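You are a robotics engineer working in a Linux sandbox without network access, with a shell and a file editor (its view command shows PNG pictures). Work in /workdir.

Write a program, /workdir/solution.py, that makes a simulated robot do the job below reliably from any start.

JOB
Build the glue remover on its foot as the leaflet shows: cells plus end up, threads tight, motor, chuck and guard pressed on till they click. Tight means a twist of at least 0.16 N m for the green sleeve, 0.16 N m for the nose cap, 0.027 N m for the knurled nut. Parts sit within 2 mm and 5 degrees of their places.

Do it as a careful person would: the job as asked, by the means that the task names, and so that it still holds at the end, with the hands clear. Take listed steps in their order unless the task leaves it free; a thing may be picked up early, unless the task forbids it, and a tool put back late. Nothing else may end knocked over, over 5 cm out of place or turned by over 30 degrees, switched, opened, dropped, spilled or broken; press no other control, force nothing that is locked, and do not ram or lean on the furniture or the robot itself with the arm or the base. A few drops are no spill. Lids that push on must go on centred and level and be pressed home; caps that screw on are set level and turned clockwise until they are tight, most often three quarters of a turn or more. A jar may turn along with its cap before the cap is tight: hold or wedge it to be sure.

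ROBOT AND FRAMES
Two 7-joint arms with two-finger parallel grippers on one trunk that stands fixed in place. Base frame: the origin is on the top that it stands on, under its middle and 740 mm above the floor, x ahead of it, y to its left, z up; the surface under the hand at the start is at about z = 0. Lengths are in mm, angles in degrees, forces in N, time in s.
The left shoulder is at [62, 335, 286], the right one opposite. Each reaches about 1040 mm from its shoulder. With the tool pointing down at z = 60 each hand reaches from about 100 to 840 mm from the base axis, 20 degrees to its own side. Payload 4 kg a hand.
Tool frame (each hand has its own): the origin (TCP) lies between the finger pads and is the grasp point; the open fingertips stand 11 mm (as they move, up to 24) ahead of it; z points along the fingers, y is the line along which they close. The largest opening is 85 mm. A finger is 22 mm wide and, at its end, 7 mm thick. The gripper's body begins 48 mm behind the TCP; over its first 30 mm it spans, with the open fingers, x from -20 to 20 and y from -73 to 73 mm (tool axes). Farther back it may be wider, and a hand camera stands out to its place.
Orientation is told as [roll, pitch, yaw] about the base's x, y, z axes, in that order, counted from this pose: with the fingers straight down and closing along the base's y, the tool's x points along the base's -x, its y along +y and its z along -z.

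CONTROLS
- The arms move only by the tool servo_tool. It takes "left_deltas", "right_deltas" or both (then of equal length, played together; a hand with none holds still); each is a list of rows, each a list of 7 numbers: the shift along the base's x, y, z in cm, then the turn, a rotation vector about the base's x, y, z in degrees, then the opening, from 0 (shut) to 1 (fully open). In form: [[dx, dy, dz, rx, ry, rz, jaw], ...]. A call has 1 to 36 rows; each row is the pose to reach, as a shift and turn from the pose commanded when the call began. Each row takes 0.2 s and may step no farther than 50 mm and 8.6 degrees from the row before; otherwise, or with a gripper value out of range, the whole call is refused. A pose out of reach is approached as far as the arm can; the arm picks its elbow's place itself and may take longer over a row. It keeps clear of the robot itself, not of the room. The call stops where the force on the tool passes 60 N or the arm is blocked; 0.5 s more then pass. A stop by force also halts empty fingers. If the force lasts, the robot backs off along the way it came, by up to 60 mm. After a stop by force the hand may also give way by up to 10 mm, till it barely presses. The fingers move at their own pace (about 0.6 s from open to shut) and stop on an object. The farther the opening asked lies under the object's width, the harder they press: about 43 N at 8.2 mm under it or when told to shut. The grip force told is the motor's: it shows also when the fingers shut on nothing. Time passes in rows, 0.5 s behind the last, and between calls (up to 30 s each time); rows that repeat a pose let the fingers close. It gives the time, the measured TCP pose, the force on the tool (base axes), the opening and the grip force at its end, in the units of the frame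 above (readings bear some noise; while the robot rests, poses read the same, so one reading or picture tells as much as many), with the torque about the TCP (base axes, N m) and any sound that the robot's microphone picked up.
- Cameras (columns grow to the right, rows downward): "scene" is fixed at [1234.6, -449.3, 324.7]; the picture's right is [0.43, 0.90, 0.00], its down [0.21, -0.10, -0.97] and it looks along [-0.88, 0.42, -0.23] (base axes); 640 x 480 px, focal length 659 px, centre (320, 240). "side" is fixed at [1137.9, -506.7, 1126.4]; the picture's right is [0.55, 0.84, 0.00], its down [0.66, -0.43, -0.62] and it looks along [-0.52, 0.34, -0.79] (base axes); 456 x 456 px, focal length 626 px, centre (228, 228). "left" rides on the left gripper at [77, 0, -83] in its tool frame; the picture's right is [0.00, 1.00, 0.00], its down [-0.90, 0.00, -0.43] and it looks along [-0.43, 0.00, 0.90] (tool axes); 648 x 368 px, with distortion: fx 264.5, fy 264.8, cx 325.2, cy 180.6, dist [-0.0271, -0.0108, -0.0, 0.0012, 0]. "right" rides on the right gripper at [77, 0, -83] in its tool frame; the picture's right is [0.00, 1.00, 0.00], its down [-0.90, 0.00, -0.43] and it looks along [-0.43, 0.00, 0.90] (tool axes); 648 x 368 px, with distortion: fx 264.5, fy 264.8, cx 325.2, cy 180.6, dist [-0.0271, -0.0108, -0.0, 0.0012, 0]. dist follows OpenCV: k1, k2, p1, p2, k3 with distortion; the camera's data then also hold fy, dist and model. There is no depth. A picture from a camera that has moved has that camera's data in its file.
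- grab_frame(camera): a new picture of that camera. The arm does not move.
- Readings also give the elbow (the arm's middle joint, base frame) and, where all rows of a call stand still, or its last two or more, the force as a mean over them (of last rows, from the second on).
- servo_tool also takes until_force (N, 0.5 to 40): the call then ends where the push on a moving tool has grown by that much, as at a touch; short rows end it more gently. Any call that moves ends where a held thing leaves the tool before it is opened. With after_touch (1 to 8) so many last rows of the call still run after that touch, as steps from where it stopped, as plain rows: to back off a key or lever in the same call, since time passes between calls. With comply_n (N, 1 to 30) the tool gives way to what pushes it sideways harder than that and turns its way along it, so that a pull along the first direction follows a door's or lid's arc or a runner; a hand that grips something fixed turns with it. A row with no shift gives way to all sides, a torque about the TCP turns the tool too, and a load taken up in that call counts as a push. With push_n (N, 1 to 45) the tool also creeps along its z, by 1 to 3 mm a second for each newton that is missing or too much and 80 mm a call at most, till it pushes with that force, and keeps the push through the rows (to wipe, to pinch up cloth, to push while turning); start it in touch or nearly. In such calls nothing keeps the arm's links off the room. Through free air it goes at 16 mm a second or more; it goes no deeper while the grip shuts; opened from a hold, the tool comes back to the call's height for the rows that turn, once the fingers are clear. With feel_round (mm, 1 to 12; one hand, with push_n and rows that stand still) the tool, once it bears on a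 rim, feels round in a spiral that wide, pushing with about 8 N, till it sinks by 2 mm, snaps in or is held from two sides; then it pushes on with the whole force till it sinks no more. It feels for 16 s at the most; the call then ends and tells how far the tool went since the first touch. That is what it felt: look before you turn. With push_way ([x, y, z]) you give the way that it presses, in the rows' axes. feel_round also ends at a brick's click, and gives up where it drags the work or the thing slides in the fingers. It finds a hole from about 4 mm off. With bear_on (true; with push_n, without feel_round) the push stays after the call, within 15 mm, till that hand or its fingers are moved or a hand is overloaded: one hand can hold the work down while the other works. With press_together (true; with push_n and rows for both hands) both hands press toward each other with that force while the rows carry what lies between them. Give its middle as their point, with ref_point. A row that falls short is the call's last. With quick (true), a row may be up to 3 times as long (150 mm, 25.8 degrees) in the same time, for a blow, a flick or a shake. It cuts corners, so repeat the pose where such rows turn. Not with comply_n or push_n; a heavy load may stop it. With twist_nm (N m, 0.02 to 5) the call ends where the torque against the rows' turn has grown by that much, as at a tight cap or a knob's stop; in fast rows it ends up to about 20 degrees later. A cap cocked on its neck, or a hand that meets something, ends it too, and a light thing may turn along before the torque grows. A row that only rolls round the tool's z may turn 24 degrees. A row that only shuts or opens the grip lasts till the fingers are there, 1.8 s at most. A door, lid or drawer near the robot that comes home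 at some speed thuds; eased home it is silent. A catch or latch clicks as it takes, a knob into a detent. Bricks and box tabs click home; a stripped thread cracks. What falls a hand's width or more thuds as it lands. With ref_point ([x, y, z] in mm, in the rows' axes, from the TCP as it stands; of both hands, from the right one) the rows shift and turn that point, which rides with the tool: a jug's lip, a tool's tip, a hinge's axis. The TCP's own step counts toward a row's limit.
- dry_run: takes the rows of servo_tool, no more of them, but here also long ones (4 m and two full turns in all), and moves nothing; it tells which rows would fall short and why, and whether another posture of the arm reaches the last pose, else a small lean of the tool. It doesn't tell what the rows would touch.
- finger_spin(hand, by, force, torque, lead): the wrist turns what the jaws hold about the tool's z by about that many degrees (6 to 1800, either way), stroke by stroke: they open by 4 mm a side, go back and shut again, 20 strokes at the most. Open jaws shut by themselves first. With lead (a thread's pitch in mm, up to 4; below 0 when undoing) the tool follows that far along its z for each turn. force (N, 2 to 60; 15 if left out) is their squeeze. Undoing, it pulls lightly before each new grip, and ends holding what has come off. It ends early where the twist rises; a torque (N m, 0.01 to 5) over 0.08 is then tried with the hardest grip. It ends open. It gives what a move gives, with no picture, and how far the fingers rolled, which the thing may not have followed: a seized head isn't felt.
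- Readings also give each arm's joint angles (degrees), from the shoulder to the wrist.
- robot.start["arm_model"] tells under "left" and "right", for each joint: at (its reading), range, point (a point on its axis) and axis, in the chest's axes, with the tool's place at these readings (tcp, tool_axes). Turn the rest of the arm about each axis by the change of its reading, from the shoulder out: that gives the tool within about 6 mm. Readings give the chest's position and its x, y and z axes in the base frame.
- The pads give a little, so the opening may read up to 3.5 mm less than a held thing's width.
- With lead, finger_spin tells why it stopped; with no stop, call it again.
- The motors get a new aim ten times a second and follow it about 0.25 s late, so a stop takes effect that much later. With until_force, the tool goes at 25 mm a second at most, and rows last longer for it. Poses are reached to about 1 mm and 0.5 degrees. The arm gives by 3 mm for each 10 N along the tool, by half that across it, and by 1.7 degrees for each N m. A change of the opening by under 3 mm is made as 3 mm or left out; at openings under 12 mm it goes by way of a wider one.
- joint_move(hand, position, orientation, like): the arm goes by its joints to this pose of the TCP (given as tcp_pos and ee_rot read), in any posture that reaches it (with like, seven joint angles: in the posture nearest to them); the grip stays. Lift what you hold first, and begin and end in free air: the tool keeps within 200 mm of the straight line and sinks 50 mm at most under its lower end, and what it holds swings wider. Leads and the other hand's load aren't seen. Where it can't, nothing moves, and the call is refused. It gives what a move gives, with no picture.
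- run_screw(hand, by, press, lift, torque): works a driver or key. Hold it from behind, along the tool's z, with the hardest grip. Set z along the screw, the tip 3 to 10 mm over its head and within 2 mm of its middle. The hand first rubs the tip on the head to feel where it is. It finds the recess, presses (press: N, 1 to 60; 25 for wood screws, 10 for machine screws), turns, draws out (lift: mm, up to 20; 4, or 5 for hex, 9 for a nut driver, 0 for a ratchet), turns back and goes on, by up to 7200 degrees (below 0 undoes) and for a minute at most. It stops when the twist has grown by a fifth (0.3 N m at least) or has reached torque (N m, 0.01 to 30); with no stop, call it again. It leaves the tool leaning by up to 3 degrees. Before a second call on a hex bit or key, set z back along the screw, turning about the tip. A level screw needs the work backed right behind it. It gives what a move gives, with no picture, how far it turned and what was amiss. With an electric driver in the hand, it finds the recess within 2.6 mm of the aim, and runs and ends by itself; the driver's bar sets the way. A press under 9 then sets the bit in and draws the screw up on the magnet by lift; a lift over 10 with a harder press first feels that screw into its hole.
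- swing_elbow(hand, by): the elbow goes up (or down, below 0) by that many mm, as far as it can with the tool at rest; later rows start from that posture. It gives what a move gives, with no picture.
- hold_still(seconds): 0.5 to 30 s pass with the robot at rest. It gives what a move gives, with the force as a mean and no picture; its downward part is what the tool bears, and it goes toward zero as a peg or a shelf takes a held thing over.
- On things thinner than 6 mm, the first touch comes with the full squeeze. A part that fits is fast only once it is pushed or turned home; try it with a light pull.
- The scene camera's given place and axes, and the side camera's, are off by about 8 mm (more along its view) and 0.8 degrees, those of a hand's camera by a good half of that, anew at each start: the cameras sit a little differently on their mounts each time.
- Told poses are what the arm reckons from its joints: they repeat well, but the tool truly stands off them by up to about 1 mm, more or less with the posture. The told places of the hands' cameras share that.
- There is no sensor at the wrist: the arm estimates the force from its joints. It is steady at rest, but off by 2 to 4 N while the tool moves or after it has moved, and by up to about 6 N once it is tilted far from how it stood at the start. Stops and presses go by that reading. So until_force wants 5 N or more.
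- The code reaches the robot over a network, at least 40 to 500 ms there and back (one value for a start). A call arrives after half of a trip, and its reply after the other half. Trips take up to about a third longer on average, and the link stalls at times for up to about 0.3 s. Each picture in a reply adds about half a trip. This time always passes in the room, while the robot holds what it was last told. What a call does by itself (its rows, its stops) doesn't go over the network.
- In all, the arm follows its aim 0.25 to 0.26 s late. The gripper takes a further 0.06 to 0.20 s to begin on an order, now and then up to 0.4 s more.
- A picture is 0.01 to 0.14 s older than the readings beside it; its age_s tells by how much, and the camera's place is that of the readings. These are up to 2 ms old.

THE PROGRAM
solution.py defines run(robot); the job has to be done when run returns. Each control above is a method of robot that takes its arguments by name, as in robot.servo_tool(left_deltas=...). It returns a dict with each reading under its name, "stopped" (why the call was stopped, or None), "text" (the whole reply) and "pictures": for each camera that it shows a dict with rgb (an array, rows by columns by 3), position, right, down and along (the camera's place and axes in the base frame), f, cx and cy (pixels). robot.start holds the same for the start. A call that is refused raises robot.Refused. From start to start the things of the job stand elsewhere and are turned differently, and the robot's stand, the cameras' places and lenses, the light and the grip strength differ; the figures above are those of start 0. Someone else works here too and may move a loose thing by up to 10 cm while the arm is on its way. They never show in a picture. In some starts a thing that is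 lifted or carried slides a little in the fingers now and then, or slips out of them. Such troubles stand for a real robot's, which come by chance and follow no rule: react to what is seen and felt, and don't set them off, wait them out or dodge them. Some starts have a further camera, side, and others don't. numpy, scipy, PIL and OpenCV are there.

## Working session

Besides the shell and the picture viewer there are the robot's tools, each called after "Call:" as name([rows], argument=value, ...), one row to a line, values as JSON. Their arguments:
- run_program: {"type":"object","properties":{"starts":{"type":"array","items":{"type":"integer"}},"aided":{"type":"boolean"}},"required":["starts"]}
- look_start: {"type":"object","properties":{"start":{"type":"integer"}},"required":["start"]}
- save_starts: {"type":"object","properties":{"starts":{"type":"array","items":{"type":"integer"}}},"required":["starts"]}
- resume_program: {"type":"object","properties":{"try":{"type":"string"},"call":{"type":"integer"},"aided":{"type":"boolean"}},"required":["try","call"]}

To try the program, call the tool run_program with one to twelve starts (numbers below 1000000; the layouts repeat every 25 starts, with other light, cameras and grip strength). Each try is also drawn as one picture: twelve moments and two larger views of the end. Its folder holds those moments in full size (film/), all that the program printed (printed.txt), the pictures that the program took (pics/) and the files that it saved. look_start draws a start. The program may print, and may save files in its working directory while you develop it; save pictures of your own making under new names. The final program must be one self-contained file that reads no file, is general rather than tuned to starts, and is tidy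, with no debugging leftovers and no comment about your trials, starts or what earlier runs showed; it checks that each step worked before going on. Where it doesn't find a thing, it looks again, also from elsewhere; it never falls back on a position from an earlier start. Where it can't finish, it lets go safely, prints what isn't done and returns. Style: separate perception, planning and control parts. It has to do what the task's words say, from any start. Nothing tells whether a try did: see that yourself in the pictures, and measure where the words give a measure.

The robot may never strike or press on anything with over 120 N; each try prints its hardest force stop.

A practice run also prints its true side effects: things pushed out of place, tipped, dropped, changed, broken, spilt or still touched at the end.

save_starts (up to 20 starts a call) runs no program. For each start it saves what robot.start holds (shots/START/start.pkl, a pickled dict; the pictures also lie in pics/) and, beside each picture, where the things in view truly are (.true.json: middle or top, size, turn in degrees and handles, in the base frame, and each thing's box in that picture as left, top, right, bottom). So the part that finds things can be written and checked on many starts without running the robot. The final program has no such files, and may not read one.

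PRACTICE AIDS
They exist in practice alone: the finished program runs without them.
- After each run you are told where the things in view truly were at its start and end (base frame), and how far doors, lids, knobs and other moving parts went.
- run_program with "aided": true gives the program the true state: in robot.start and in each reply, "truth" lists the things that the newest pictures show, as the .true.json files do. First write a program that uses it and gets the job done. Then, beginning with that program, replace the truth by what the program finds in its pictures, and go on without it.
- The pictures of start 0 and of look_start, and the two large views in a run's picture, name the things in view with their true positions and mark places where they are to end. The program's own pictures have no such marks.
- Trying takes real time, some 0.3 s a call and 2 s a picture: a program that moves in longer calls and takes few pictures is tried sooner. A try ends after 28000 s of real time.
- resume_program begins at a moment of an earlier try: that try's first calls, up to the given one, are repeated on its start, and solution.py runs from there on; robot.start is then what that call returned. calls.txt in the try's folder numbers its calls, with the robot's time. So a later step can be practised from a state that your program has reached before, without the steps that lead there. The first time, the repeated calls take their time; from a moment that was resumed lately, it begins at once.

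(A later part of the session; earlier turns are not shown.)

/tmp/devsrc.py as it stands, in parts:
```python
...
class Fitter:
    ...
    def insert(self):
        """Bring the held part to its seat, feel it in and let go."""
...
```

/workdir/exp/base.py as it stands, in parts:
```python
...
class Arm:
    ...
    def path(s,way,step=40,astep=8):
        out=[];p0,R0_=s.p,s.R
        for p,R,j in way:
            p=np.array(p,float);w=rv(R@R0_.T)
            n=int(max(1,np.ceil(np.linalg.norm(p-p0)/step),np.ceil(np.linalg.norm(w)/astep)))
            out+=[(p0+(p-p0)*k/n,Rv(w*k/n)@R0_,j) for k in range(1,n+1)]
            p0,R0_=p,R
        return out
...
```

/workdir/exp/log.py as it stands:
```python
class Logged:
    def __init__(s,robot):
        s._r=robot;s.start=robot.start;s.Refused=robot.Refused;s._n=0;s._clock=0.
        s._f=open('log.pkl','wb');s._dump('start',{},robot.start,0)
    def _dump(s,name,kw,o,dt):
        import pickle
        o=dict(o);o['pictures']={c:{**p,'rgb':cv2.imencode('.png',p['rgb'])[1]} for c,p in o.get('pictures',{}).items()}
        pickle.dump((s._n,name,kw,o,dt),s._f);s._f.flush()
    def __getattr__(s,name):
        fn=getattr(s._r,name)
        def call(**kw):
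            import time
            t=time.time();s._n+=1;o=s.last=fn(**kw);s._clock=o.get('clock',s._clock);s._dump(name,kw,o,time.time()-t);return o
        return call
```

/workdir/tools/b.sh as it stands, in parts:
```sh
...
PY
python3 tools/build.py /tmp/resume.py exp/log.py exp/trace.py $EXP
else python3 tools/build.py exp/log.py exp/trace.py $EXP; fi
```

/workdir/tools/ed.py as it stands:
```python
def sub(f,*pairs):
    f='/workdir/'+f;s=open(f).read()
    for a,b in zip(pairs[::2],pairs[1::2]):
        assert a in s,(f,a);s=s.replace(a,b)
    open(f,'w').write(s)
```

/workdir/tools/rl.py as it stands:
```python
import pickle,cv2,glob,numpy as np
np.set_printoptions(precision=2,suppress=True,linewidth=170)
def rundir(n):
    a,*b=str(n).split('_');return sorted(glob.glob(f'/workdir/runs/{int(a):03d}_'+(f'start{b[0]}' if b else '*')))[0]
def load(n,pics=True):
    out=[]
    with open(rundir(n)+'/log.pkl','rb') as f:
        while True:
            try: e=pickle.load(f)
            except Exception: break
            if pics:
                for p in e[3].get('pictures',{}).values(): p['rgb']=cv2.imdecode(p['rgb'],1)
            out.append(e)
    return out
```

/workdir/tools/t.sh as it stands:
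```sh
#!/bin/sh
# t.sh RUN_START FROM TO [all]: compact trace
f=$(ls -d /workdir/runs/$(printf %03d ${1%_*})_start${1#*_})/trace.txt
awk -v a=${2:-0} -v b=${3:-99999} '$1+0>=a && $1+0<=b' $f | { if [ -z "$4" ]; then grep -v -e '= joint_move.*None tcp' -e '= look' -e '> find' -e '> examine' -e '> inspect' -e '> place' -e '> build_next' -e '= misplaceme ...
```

```bash
cd /workdir; ls -S -l runs/*/log.pkl | awk '{printf "%s:%dM ", substr($9,6,length($9)-13), $5/1e6}'; echo
python3 - <<'EOF'
import sys;sys.path.insert(0,'tools')
from ed import sub
sub('exp/log.py',"        pickle.dump((s._n,name,kw,o,dt),s._f);s._f.flush()","        if s._f.tell()>30e6: s._f=open('log_%05d.pkl'%s._n,'wb')\n        pickle.dump((s._n,name,kw,o,dt),s._f);s._f.flush()")
sub('tools/rl.py',"    with open(rundir(n)+'/log.pkl','rb') as f:\n","    for name in sorted(glob.glob(rundir(n)+'/log*.pkl')):\n        f=open(name,'rb')\n")
EOF
tools/t.sh 39_32 596 662 | cut -c1-220 | grep -v "sits\|verify\|inspect\|measure\|review\|recover\|search\|identify" | head -40; grep -A13 "< survey" runs/039_start32/trace.txt | tail -1; tools/t.sh 39_24 318 338 all | cut -c1-150 | grep -v "look\|joint_move"; tools/t.sh 39_24 1010 1100 | grep "fit_foot\|calibrate" | cut -c1-170
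```

```text
032_start13:40M 037_start17:39M 037_start20:39M 037_start22:38M 036_start7:38M 037_start21:37M 034_start21:37M 036_start0:36M 031_start0:36M 037_start12:35M 037_start16:35M 032_start1:33M 032_start8:32M 034_start16:32M 034_start18:28M 034_start23:22M 032_start12:22M 030_start9:14M 029_start17:14M 029_start3:14M 032_start14:13M 030_start5:13M 030_start15:13M 030_start6:12M 030_start20:12M 030_start18:11M 030_start7:11M 030_start2:11M 030_start0:11M 030_start12:10M 030_start13:10M 041_start27:10M 007_start0:10M 005_start0:8M 008_start0:7M 033_start1:7M 027_start0:6M 040_start27:5M 038_start2:5M 030_start24:5M 023_start0:5M 015_start0:5M 021_start0:5M 024_start0:5M 012_start0:5M 017_start0:3M 035_start15:3M 025_start0:3M 035_start0:3M 035_start12:3M 035_start7:3M 010_start0:3M 020_start0:2M 006_start0:2M 018_start0:2M 011_start0:2M 028_start0:1M 014_start0:1M 019_start0:0M 016_start0:0M 013_start0:0M 022_start0:0M 026_start0:0M 009_start0:0M 
 596 1555 = play([3],0) tcp(188.9,-223.9,85.0) F[-0.7,-1.5,0.0] w0.0 
 596 1555 PRINT Setback: the brass chuck slipped out of the fingers
 596 1555 ===== brass chuck
 597 1557 = play([3],85.00) tcp(188.9,-223.9,85.0) F[-0.6,-1.5,-0.1] w85.1 
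 606 1578 < examine -> True (189.9,-244.9,6.0)/ax[0.254,0.967,0.0]/y75.3 [6.9s]
 606 1578 = plan_toward_seat(brass chuck,[2],True) False [2.7s]
 606 1578 > take(brass chuck,Carry(7.37 left w24.0 open[28.0,38.0] grasp(-19.1,7.0,12.0)/ax[1.0,0.0,0.0]/y-90.0 goal(395.8,234.1,6.0)/ax[-0.866,0.5,0.0]/y60.0 above[77,48,0,75,0,57,-63] over[16,25,0,125,0,30,-7
 608 1592 = play([3],28.00) tcp(185.9,-231.7,85.1) F[-1.2,-0.5,0.4] w28.4 
 609 1594 = play([8],uf=9) tcp(186.4,-231.8,46.9) F[0.7,0.2,0.2] w28.4 
 611 1596 = play([1]) tcp(187.1,-230.9,42.9) F[-0.2,0.4,0.9] w28.4 
 612 1596 = play([2]) tcp(185.6,-231.9,43.3) F[-0.4,-0.4,1.4] w28.4 
 613 1598 = play([2]) tcp(186.9,-231.3,43.3) F[-0.1,0.0,1.3] w28.4 
 614 1599 = play([2]) tcp(185.9,-230.9,43.1) F[0.1,-0.7,0.2] w28.4 
 615 1600 = play([6],uf=7) -> TOUCH4 tcp(186.1,-230.9,40.0) F[0.3,0.0,2.3] w28.4 
 615 1600 PRINT Setback: the fingers met something above the brass chuck
 616 1601 = play([3]) tcp(186.4,-231.1,75.1) F[-0.7,0.1,0.2] w28.4 
 616 1601 ===== brass chuck
 617 1603 = play([3],85.00) tcp(186.4,-231.0,75.1) F[-0.6,-0.3,0.2] w85.1 
 625 1622 < examine -> True (189.8,-245.1,6.0)/ax[0.253,0.967,0.0]/y75.1 [6.5s]
 625 1622 = plan_toward_seat(brass chuck,[2],True) False [2.6s]
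 625 1622 > take(brass chuck,Carry(7.41 left w24.0 open[28.0,38.0] grasp(-19.1,7.0,12.0)/ax[1.0,0.0,0.0]/y-90.0 goal(395.8,234.1,6.0)/ax[-0.866,0.5,0.0]/y60.0 above[77,48,0,75,0,57,-63] over[16,25,0,125,0,30,-7
 627 1635 = play([3],28.00) tcp(185.7,-231.9,85.3) F[1.0,-0.3,-0.1] w27.7 
 628 1638 = play([8],uf=9) tcp(186.3,-231.5,46.9) F[0.6,-0.2,0.8] w27.7 
 630 1639 = play([1]) tcp(186.1,-231.5,42.8) F[-1.2,0.8,1.1] w27.7 
 631 1640 = play([2]) tcp(186.3,-231.6,42.9) F[-0.9,0.6,1.1] w27.7 
 632 1641 = play([2]) tcp(186.6,-230.6,43.2) F[0.1,-0.2,0.5] w27.7 
 633 1642 = play([2]) tcp(186.5,-231.1,43.0) F[0.9,-0.2,0.5] w27.7 
 634 1643 = play([6],uf=7) -> TOUCH4 tcp(186.5,-231.1,39.9) F[1.4,-0.7,0.8] w28.1 
 634 1643 PRINT Setback: the fingers met something above the brass chuck
 635 1645 = play([3]) tcp(186.5,-230.8,74.7) F[0.8,-0.6,-0.4] w27.7 
 635 1645 ===== brass chuck
 636 1646 = play([3],85.00) tcp(186.6,-230.8,74.3) F[0.8,-0.5,-0.2] w85.1 
 644 1664 < examine -> True (189.5,-245.1,6.0)/ax[0.252,0.968,0.0]/y75.5 [6.2s]
 644 1664 = plan_toward_seat(brass chuck,[2],True) False [4.3s]
 644 1664 > make_room(brass chuck)
 644 1664 PRINT Setback: there is no way to take hold of the brass chuck
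 644 1664 ===== brass chuck
 650 1685 < examine -> True (190.2,-244.7,6.0)/ax[0.236,0.972,-0.0]/y-103.6 [7.0s]
 650 1685 = plan_toward_seat(brass chuck,[2],True) False [4.1s]
 650 1685 > make_room(brass chuck)
              block (223.7, -130.6, 0.3)/ax[0.0, -0.0, 1.0]/y-86.9 leaflet (621.4, 149.3, 0.3)/ax[0.0, -0.0, 1.0]/y-85.1 [27.1s]
 319 687 = fit_foot_freely((314.9,149.4,0.3)/up/y-90.0,[4]) -> (0.30,(309.7,148.3,-0.5)/ax[-0.001,0.016,1.0]/y-89.6) 
 323 695 = fit_foot_freely((314.9,149.4,0.3)/up/y-90.0,[4]) -> (0.28,(318.9,152.2,3.1)/ax[-0.037,0.03,0.999]/y-88.5) 
 326 700 = fit_foot_freely((314.9,149.4,0.3)/up/y-90.0,[4]) -> (0.30,(316.0,146.5,1.1)/ax[-0.032,-0.006,0.999]/y-89.8) 
 330 708 = fit_foot_freely((314.9,149.4,0.3)/up/y-90.0,[4]) -> (0.28,(312.3,149.6,1.2)/ax[0.044,-0.005,0.999]/y-88.9) 
 334 716 = fit_foot_freely((314.9,149.4,0.3)/up/y-90.0,[4]) -> (0.28,(318.5,152.2,3.1)/ax[-0.029,0.033,0.999]/y-88.5) 
 337 721 = fit_foot_freely((314.9,149.4,0.3)/up/y-90.0,[4]) -> (0.27,(315.9,146.8,0.9)/ax[-0.043,0.029,0.999]/y-88.3) 
 337 721 PRINT Setback: the left camera could not be checked against the foot
 337 721 > recover()
 337 721 ===== motor cup
 337 721 > build_next()
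 337 721 > review()
 337 721 > verify(round board)
 337 721 > sits(round board,57,1.60)
 337 721 > inspect(round board)
1010 1994 = fit_foot_freely((314.9,149.4,0.3)/up/y-90.0,[4]) -> (0.27,(316.0,146.5,1.2)/ax[-0.043,0.026,0.999]/y-88.3) 
1053 2077 > calibrate(left)
1055 2082 = fit_foot_freely((314.9,149.4,0.3)/up/y-90.0,[4]) -> (0.58,(323.0,151.8,-1.6)/ax[-0.005,0.003,1.0]/y-89.4) 
1057 2085 = fit_foot_freely((314.9,149.4,0.3)/up/y-90.0,[4]) -> (0.27,(317.5,152.1,1.3)/ax[-0.026,0.022,0.999]/y-88.8) 
1060 2090 = fit_foot_freely((314.9,149.4,0.3)/up/y-90.0,[4]) -> (0.24,(318.9,146.5,3.7)/ax[-0.054,0.022,0.998]/y-88.5) 
1064 2097 = fit_foot_freely((314.9,149.4,0.3)/up/y-90.0,[4]) -> (0.26,(311.9,150.0,1.1)/ax[0.051,-0.007,0.999]/y-88.9) 
1067 2104 = fit_foot_freely((314.9,149.4,0.3)/up/y-90.0,[4]) -> (0.29,(317.4,152.3,1.5)/ax[-0.024,0.019,1.0]/y-88.9) 
1070 2109 = fit_foot_freely((314.9,149.4,0.3)/up/y-90.0,[4]) -> (0.28,(318.5,145.9,3.6)/ax[-0.045,-0.01,0.999]/y-90.0) 
1072 2114 = fit_foot_freely((314.9,149.4,0.3)/up/y-90.0,[4]) -> (0.52,(306.2,148.6,-1.6)/ax[0.014,0.014,1.0]/y-89.0) 
1076 2123 = fit_foot_freely((314.9,149.4,0.3)/up/y-90.0,[4]) -> (0.54,(314.4,151.7,-0.1)/ax[0.007,-0.007,1.0]/y-90.0) 
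1079 2127 = fit_foot_freely((314.9,149.4,0.3)/up/y-90.0,[4]) -> (0.55,(314.7,150.7,0.3)/ax[0.002,0.003,1.0]/y-89.8) 
1083 2134 = fit_foot_freely((314.9,149.4,0.3)/up/y-90.0,[4]) -> (0.59,(316.0,152.0,-0.4)/ax[0.002,-0.005,1.0]/y-90.0) 
1087 2143 = fit_foot_freely((314.9,149.4,0.3)/up/y-90.0,[4]) -> (0.55,(314.1,150.8,-0.4)/ax[0.006,-0.007,1.0]/y-90.2) 
1087 2143 < calibrate mount (-1.0,2.3,12.3) [-0.0,-0.32,0.22] foot (314.9,150.9,0.3)/up/y-89.8 [13.9s]
```

```bash
cd /workdir; sed -n 108,207p src/50_kinematics.py; sed -n 152,238p src/35_search.py; grep -n "class Slab" -A32 src/20_shapes.py
```

```text
        elbow = self.forward(q)[2][:, 3]
        return (np.maximum(0, 1 - room / [30, 20, 30, 18, 35, 20, 35]) ** 2).sum(1) * 2 \
            + np.maximum(0, 620 - elbow[:, 2]) / 400 + np.abs(q[:, 2]) / 200 + np.abs(q[:, 4]) / 300 \
            + 0.3 * (q[:, 5] < 0) + np.maximum(0, 35 - q[:, 3]) / 30


def hand_boxes(width, opening):
    """Boxes (lower and upper corners) round a hand whose fingers move between two widths."""
    tip, short, inner, outer = fingertip(width), fingertip(opening), width / 2, opening / 2
    half = [[[-11, inner, short - 38], [11, outer + 7.5, tip]],
            [[-7.5, inner + 6, short - 38], [7.5, outer + 14, tip - 7]],
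            [[-20, inner - 4, short - 58], [20, outer + 34, tip - 35]],
            [[-23, 0, -98], [23, max(outer + 35, 69), -44]]]
    boxes = half + [[[a[0], -b[1], a[2]], [b[0], -a[1], b[2]]] for a, b in half]
    return np.array(boxes + [[[-44, -48, -310], [44, 48, -56]], [[30, -24, -127], [106, 24, -67]],
                             [[-65, -23, -120], [-30, 23, -64]], [[30, -52, -175], [95, 52, -133]]], float)


def box_gap(boxes, points):
    """Distance from the nearest of the points to the nearest of the boxes."""
    if not len(points):
        return np.inf
    return float(norm(np.maximum(np.maximum(boxes[:, None, 0] - points, points - boxes[:, None, 1]), 0)).min())


def box_corners(boxes):
    return np.concatenate([boxes[:, pick, [0, 1, 2]] for pick in itertools.product((0, 1), repeat=3)])


class Obstacles:
    """The table, walls, the mast, the other arm and the things, as one arm has to avoid them."""

    MAST = np.array([[0, 0, 30, 56], [-15, 0, 105, 72]] + [[-25 - 13.5 * k, 0, 140 + 63 * k, 42] for k in range(13)])

    def __init__(self, chain, walls, other_balls, points):
        self.chain, self.walls, self.points = chain, walls, np.reshape(points, (-1, 3))
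        self.fixed = np.vstack([self.MAST, other_balls])
        self.tree = cKDTree(self.points) if len(self.points) else None

    def arm_gap(self, q, with_hand=True, load=None):
        """Clearance of each posture. Without the hand, its nearness to table and things is left to
        hand_gap. load is a held thing, as a ball (x, y, z, r) in the tool frame."""
        chain, links = self.chain, len(self.chain.LINK_BALLS)
        centres, radii = chain.balls(q), chain.radii
        if load is not None:
            p, R, _, _ = chain.forward(q)
            centres, radii = np.concatenate([centres, (p + R @ load[:3])[:, None]], 1), np.r_[radii, load[3]]
        gaps = (norm(centres[:, :, None] - self.fixed[:, :3]) - self.fixed[:, 3]).min(2) - radii
        for normal, offset in self.walls:
            gaps = np.minimum(gaps, offset - centres @ normal - radii)
        own = np.concatenate([np.broadcast_to(chain.base[:, :3], (len(centres), 4, 3)), centres[:, :3]], 1)
        own_gaps = (norm(centres[:, :, None] - own[:, None]) - np.r_[chain.base[:, 3], radii[:3]]).min(2) - radii
        gaps[:, links - 1:] = np.minimum(gaps, own_gaps)[:, links - 1:]
        count = len(radii) if with_hand else links + 2
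        near = centres[:, :count, 2]
        if self.tree is not None:
            near = np.minimum(near, self.tree.query(centres[:, :count], distance_upper_bound=140)[0])
        gaps[:, :count] = np.minimum(gaps[:, :count], near - radii[:count])
        return gaps.min(1)

    def hand_gap(self, poses, boxes):
        """The least clearance, up to 5 mm, between the things and the hand's boxes at these tool poses."""
        gap, corners = 5.0, box_corners(boxes)
        for pose in poses:
            if pose(corners)[:, 2].min() < MAT_TOP - 0.1:
                return 0.0
            local = pose.local(self.points[self.points[:, 2] > pose(corners)[:, 2].min() - 5])
            gap = min(gap, box_gap(boxes, local[((local > corners.min(0) - 5) & (local < corners.max(0) + 5)).all(1)]))
            if gap == 0:
                break
        return gap

    def route(self, start, goal, load=None):
        """Postures that lead from start to goal in straight, free joint moves, or None."""
        ends = self.arm_gap(np.array([start, goal]), load=load)

        def free(a, b):
            q = np.linspace(a, b, int(np.abs(b - a).max() / 2.5) + 2)
            needed = np.minimum(28.0, np.minimum(ends[0] - 3 + 0.6 * norm(q - start), ends[1] - 3 + 0.6 * norm(q - goal)))
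            return bool((self.arm_gap(q, load=load) > needed).all())

        if free(start, goal):
            return [goal]
        random = np.random.default_rng(0)
        trees = [[[start]], [[goal]]]
        for spread in np.linspace(12, 70, 24):
            vias = start + random.uniform(0, 1, (60, 1)) * (goal - start) + random.normal(0, spread, (60, 7))
            vias = vias[self.chain.slack(vias) > 3]
            vias = vias[self.arm_gap(vias, load=load) > 35] if len(vias) else vias
            for via in sorted(vias, key=lambda v: norm(v - start) + norm(v - goal))[:8]:
                joined = []
                for tree in trees:
                    paths = sorted(tree, key=lambda path: norm(path[-1] - via) + 40 * len(path))[:3]
                    path = next((path for path in paths if free(path[-1], via)), None)
                    joined.append(path)
                    if path:
                        tree.append(path + [via])
                if all(joined):
                    return joined[0][1:] + [via] + joined[1][::-1]
        return None
def mark_contrast(views, shape, pose, others):
    """How much a round part's marks differ from what lies to both sides of them."""
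    contrast, turns = 0.0, turns_about(Z, np.array([-17, -13, -3, 0, 3, 13, 17]))
    for view, (x, y, z, _, _, facing) in itertools.product(views, shape.marks):
        eye, points = pose.local(view.camera.p), turns @ [x, y, z]
        if (eye[2] - z) * facing > 0 and not shape.hides(points[3:4], eye)[0] and unhidden(view, pose(points[3:4]), others)[0]:
            level = np.log(sample(view.rgb, view.project(pose(points))[None])[0] + 10)
            mark = level[2:5].mean(0)
            contrast += np.sqrt(max((mark - level[:2].mean(0)) @ (mark - level[5:].mean(0)), 0))
    return contrast / len(views)


def turned_to_marks(views, shape, pose, others=()):
    """Find the turn about its axis at which a round part's holes or pins fit the pictures."""
    options = [pose @ upright((0, 0, 0), yaw) for yaw in range(-90, 90, 6)]
    scores = np.array([edge_score(views, shape, option, others) + 0.1 * mark_contrast(views, shape, option, others)
                       for option in options])
    return refine(views, shape, options[scores.argmax()], [1, 1, 0, 0, 0, 3], pose.R, others, (1.5, 1.5, 1.5))


def fit_resting(views, part, pose, others=(), span=0.0, wobble=0.0):
    """Fit a part that rests on a top, where it may lean by wobble. Gives its rating and pose."""
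    shape, lying = part.shape, abs(pose.axis[2]) < 0.97
    views = best_views(views, shape, pose, others)
    if span:
        pose = seek(views, shape, pose, span, (-18, -9, 0, 9, 18) if lying else (0,), others)
    score, pose = settle(views, shape, pose, [6, 6, 0, wobble, wobble, 10 * lying], others)
    if part.keyed and score > 0.1 and not lying:
        pose = turned_to_marks(views, shape, pose, others)
    return loose_rating(views, shape, pose, others), pose


def fit_leaning(views, part, pose, others):
    """Fit a part at any slope and height. Gives its rating and pose."""
    views = best_views(views, part.shape, pose, others)
    pose = refine(views, part.plain, pose, [5, 5, 5, 12, 12, 0], pose.R, others, (7, 5, 4, 3))
    if part.keyed and edge_score(views, part.plain, pose, others) > 0.2:
        pose = turned_to_marks(views, part.shape, pose, others)
    pose = refine(views, part.shape, pose, [3, 3, 3, 8, 8, 3 * part.keyed], pose.R, others, (3, 2.5, 2, 1.5))
    return loose_rating(views, part.shape, pose, others), pose


def loose_rating(views, shape, pose, others):
    return rating(views, shape, pose, others) * (0.3 + 0.7 * surround_score(views, shape, pose, others))


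def plus_end_lead(views, pose, others=()):
    """From -1 to 1: how clearly a cell's bright plus end is the one that its axis points to."""
    angle = np.radians(np.arange(0, 360, 30))
    rings = np.vstack([r * np.c_[np.cos(angle), np.sin(angle), 0 * angle] for r in (2.0, 4.0, 5.5)])
    got, total = 0.0, 0.3
    for view, (end, height) in itertools.product(views, ((1, 34.3), (-1, 0.0))):
        points = pose(rings + Z * height)
        weight = max(end * pose.axis @ unit(view.camera.p - points[0]) - 0.3, 0) * unhidden(view, points, others) / len(rings)
        brightness = sample(tints_of(view.rgb) - view.mat, view.project(points)[None])[0, :, 2]
        got += end * weight.sum() * np.clip((brightness.mean() + 0.75) / 0.3, -1, 1)
        total += weight.sum()
    return got / total


def level_axes(tool):
    """Upright axes whose y is nearest to the line along which the fingers close."""
    closing = unit(tool.R[:, 1] * [1, 1, 0])
    return np.array([np.cross(closing, Z), closing, Z]).T


def fit_gripped(view, part, pose, others):
    """The pose in the tool frame of a part that the fingers have just shut on where it rested."""
    closing = view.tool.R[:, 1]
    crosswise = abs(pose.axis @ closing) < 0.7
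    if crosswise:
        pose = pose.turned(swing(pose.axis, pose.axis - closing * (pose.axis @ closing)), pose(part.shape.middle))
    pose = pose.shifted(-closing * view.tool.local(pose(Z * part.height / 2))[1])
    freedom = [0.05 if part.radius < 3 else 1.0, 0.3, 0.3, 0.2, 0.3, 1.0 if part.keyed else 0.3]
    return view.tool.inv() @ refine([view], part.shape, pose, freedom, level_axes(view.tool), others, (4, 3, 2, 1.5, 1.5))


def fit_held(view, part, held):
    """The pose in the tool frame of a carried part, which may have slid between the pads."""
    shape, axes, expected = part.shape, view.tool.R[:, [2, 0, 1]], view.tool @ held
    best, needed = expected, edge_score([view], shape, expected) + 0.1
    for start in (expected, seek([view], shape, expected, 9, range(-20, 21, 5), axes=axes, steps=19)):
        pose = refine([view], shape, start, [2, 2, 0.2, 0.2, 0.2, 4], axes)
        score = edge_score([view], shape, pose)
        if score > needed + 0.15 and part.radius > 3:
            best, needed = pose, score - 0.15
    return view.tool.inv() @ best
77:class Slab:
78-    """A box of one colour, with its middle at a pose."""
79-
80-    def __init__(self, size, pose, colour):
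81-        self.half, self.pose, self.colour = np.array(size, float) / 2, pose, colour
82-
83-    def contains(self, points):
84-        return (np.abs(self.pose.local(points)) < self.half - 0.2).all(-1)
85-
86-    def edges(self, eye, spacing):
87-        found, e = [], self.pose.local(eye)
88-        for k, (a, b) in itertools.product(range(3), itertools.product((-1, 1), repeat=2)):
89-            i, j = (k + 1) % 3, (k + 2) % 3
90-            facing = int(a * e[i] > self.half[i]) + int(b * e[j] > self.half[j])
91-            if facing:
92-                count = int(np.clip(2 * self.half[k] / spacing, 1, 50))
93-                points = np.zeros((count, 3))
94-                points[:, i], points[:, j] = a * self.half[i], b * self.half[j]
95-                points[:, k] = ((np.arange(count) + 0.5) / count * 2 - 1) * self.half[k]
96-                found.append((self.pose(points), np.tile(self.pose.R[:, k], (count, 1)),
97-                              np.full(count, 2 * self.half[k] / count * (1.0 if facing == 1 else 0.6))))
98-        return found
99-
100-    def faces(self, spacing):
101-        found = []
102-        counts = np.clip(np.round(2 * self.half / spacing), 1, 24).astype(int)
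103-        for k, side in itertools.product(range(3), (-1, 1)):
104-            ticks = [[side] if i == k else (np.arange(n) + 0.5) / n * 2 - 1 for i, n in enumerate(counts)]
105-            points = self.pose(np.array(list(itertools.product(*ticks))) * self.half)
106-            area = 4 * self.half.prod() / self.half[k] / len(points)
107-            found.append((points, np.tile(side * self.pose.R[:, k], (len(points), 1)),
108-                          np.full(len(points), area), self.colour))
109-        return found
```

```bash
cd /workdir; sed -n 110,128p src/20_shapes.py; grep -n "radius < 3\|radius > 3\|part.thin" src/*.py | cut -c1-170; cat tools/ed.py; cat src/10_geometry.py | grep -n "^def \|^class \|    def "
```

```text
def disc(r, low, high, colour, at=(0.0, 0.0)):
    return Lathe([(0, low, colour), (r, low, colour), (r, high, colour), (0, high, colour)], at)


class Shape:
    """Solids, with circles drawn on their tops and undersides; these marks are (x, y, z, r, weight)."""

    def __init__(self, solids, marks=(), spacing=2.0, under_marks=()):
        self.solids, self.spacing = solids, spacing
        self.marks = [(*mark, 1) for mark in marks] + [(*mark, -1) for mark in under_marks]
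        faces = [face for solid in solids for face in solid.faces(spacing * 1.3)]
        self.points, self.normals, self.areas = (np.concatenate([f[k] for f in faces]) for k in range(3))
        self.colours = np.concatenate([np.full(len(f[0]), COLOURS.index(f[3])) for f in faces])
        self.low, self.high = self.points.min(0), self.points.max(0)
        self.middle = (self.low + self.high) / 2
        self.reach = float(norm(self.points - self.middle).max())
        self.march = np.linspace(0, 1, int(np.clip(2 * self.reach, 40, 100)))
src/35_search.py:225:    freedom = [0.05 if part.radius < 3 else 1.0, 0.3, 0.3, 0.2, 0.3, 1.0 if part.keyed else 0.3]
src/35_search.py:236:        if score > needed + 0.15 and part.radius > 3:
src/40_scene.py:111:        if score > (0.08 if part.radius < 3 else self.LIKELY):
src/40_scene.py:179:            if part.radius < 3:
src/40_scene.py:196:        rivals = [other for other, place in fits if place.axis @ pose.axis < 0.5 and part.radius > 3]
src/62_grasps.py:206:        slopes = [SIDE] if part.thin else [UP, SIDE] if slope_of(start) < 45 else [SIDE, UP]
src/80_looking.py:107:                if but is not None and but.radius < 3 and along is None:
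src/80_looking.py:257:                if score > (0.1 if part.radius < 3 else 0.25):
src/85_handling.py:39:        freedom = [0.15 if part.radius < 3 else 1.0, 1.2, 0.2, wobble, 0, 1.0 * lies(pose)]
src/85_handling.py:41:        if rating([view], part.shape, pose, others) < (0.05 if part.radius < 3 else 0.17):
src/90_job.py:99:        if pose.p[2] > seat.p[2] + margin or norm((pose.p - seat.p)[:2]) > (3.2 if part.radius < 3 else 2.4) \
def sub(f,*pairs):
    f='/workdir/'+f;s=open(f).read()
    for a,b in zip(pairs[::2],pairs[1::2]):
        assert a in s,(f,a);s=s.replace(a,b)
    open(f,'w').write(s)
9:def unit(v):
14:def norm(v):
18:def turn(rotvec):
23:def turns_about(axis, degrees):
30:def rotvec(R):
34:def angles_of(R):
40:def heading(v):
44:def wrap(angle, period=360.0):
48:def angle_between(a, b):
52:def swing(a, b):
60:class Pose:
63:    def __init__(self, p=(0, 0, 0), R=None):
67:    def __matmul__(self, other):
70:    def __call__(self, points):
73:    def __repr__(self):
77:    def axis(self):
81:    def yaw(self):
84:    def inv(self):
87:    def local(self, points):
90:    def shifted(self, shift):
93:    def turned(self, R, about=None):
97:    def toward(self, other, share):
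100:    def gap(self, other):
105:def upright(p, yaw=0.0):
```

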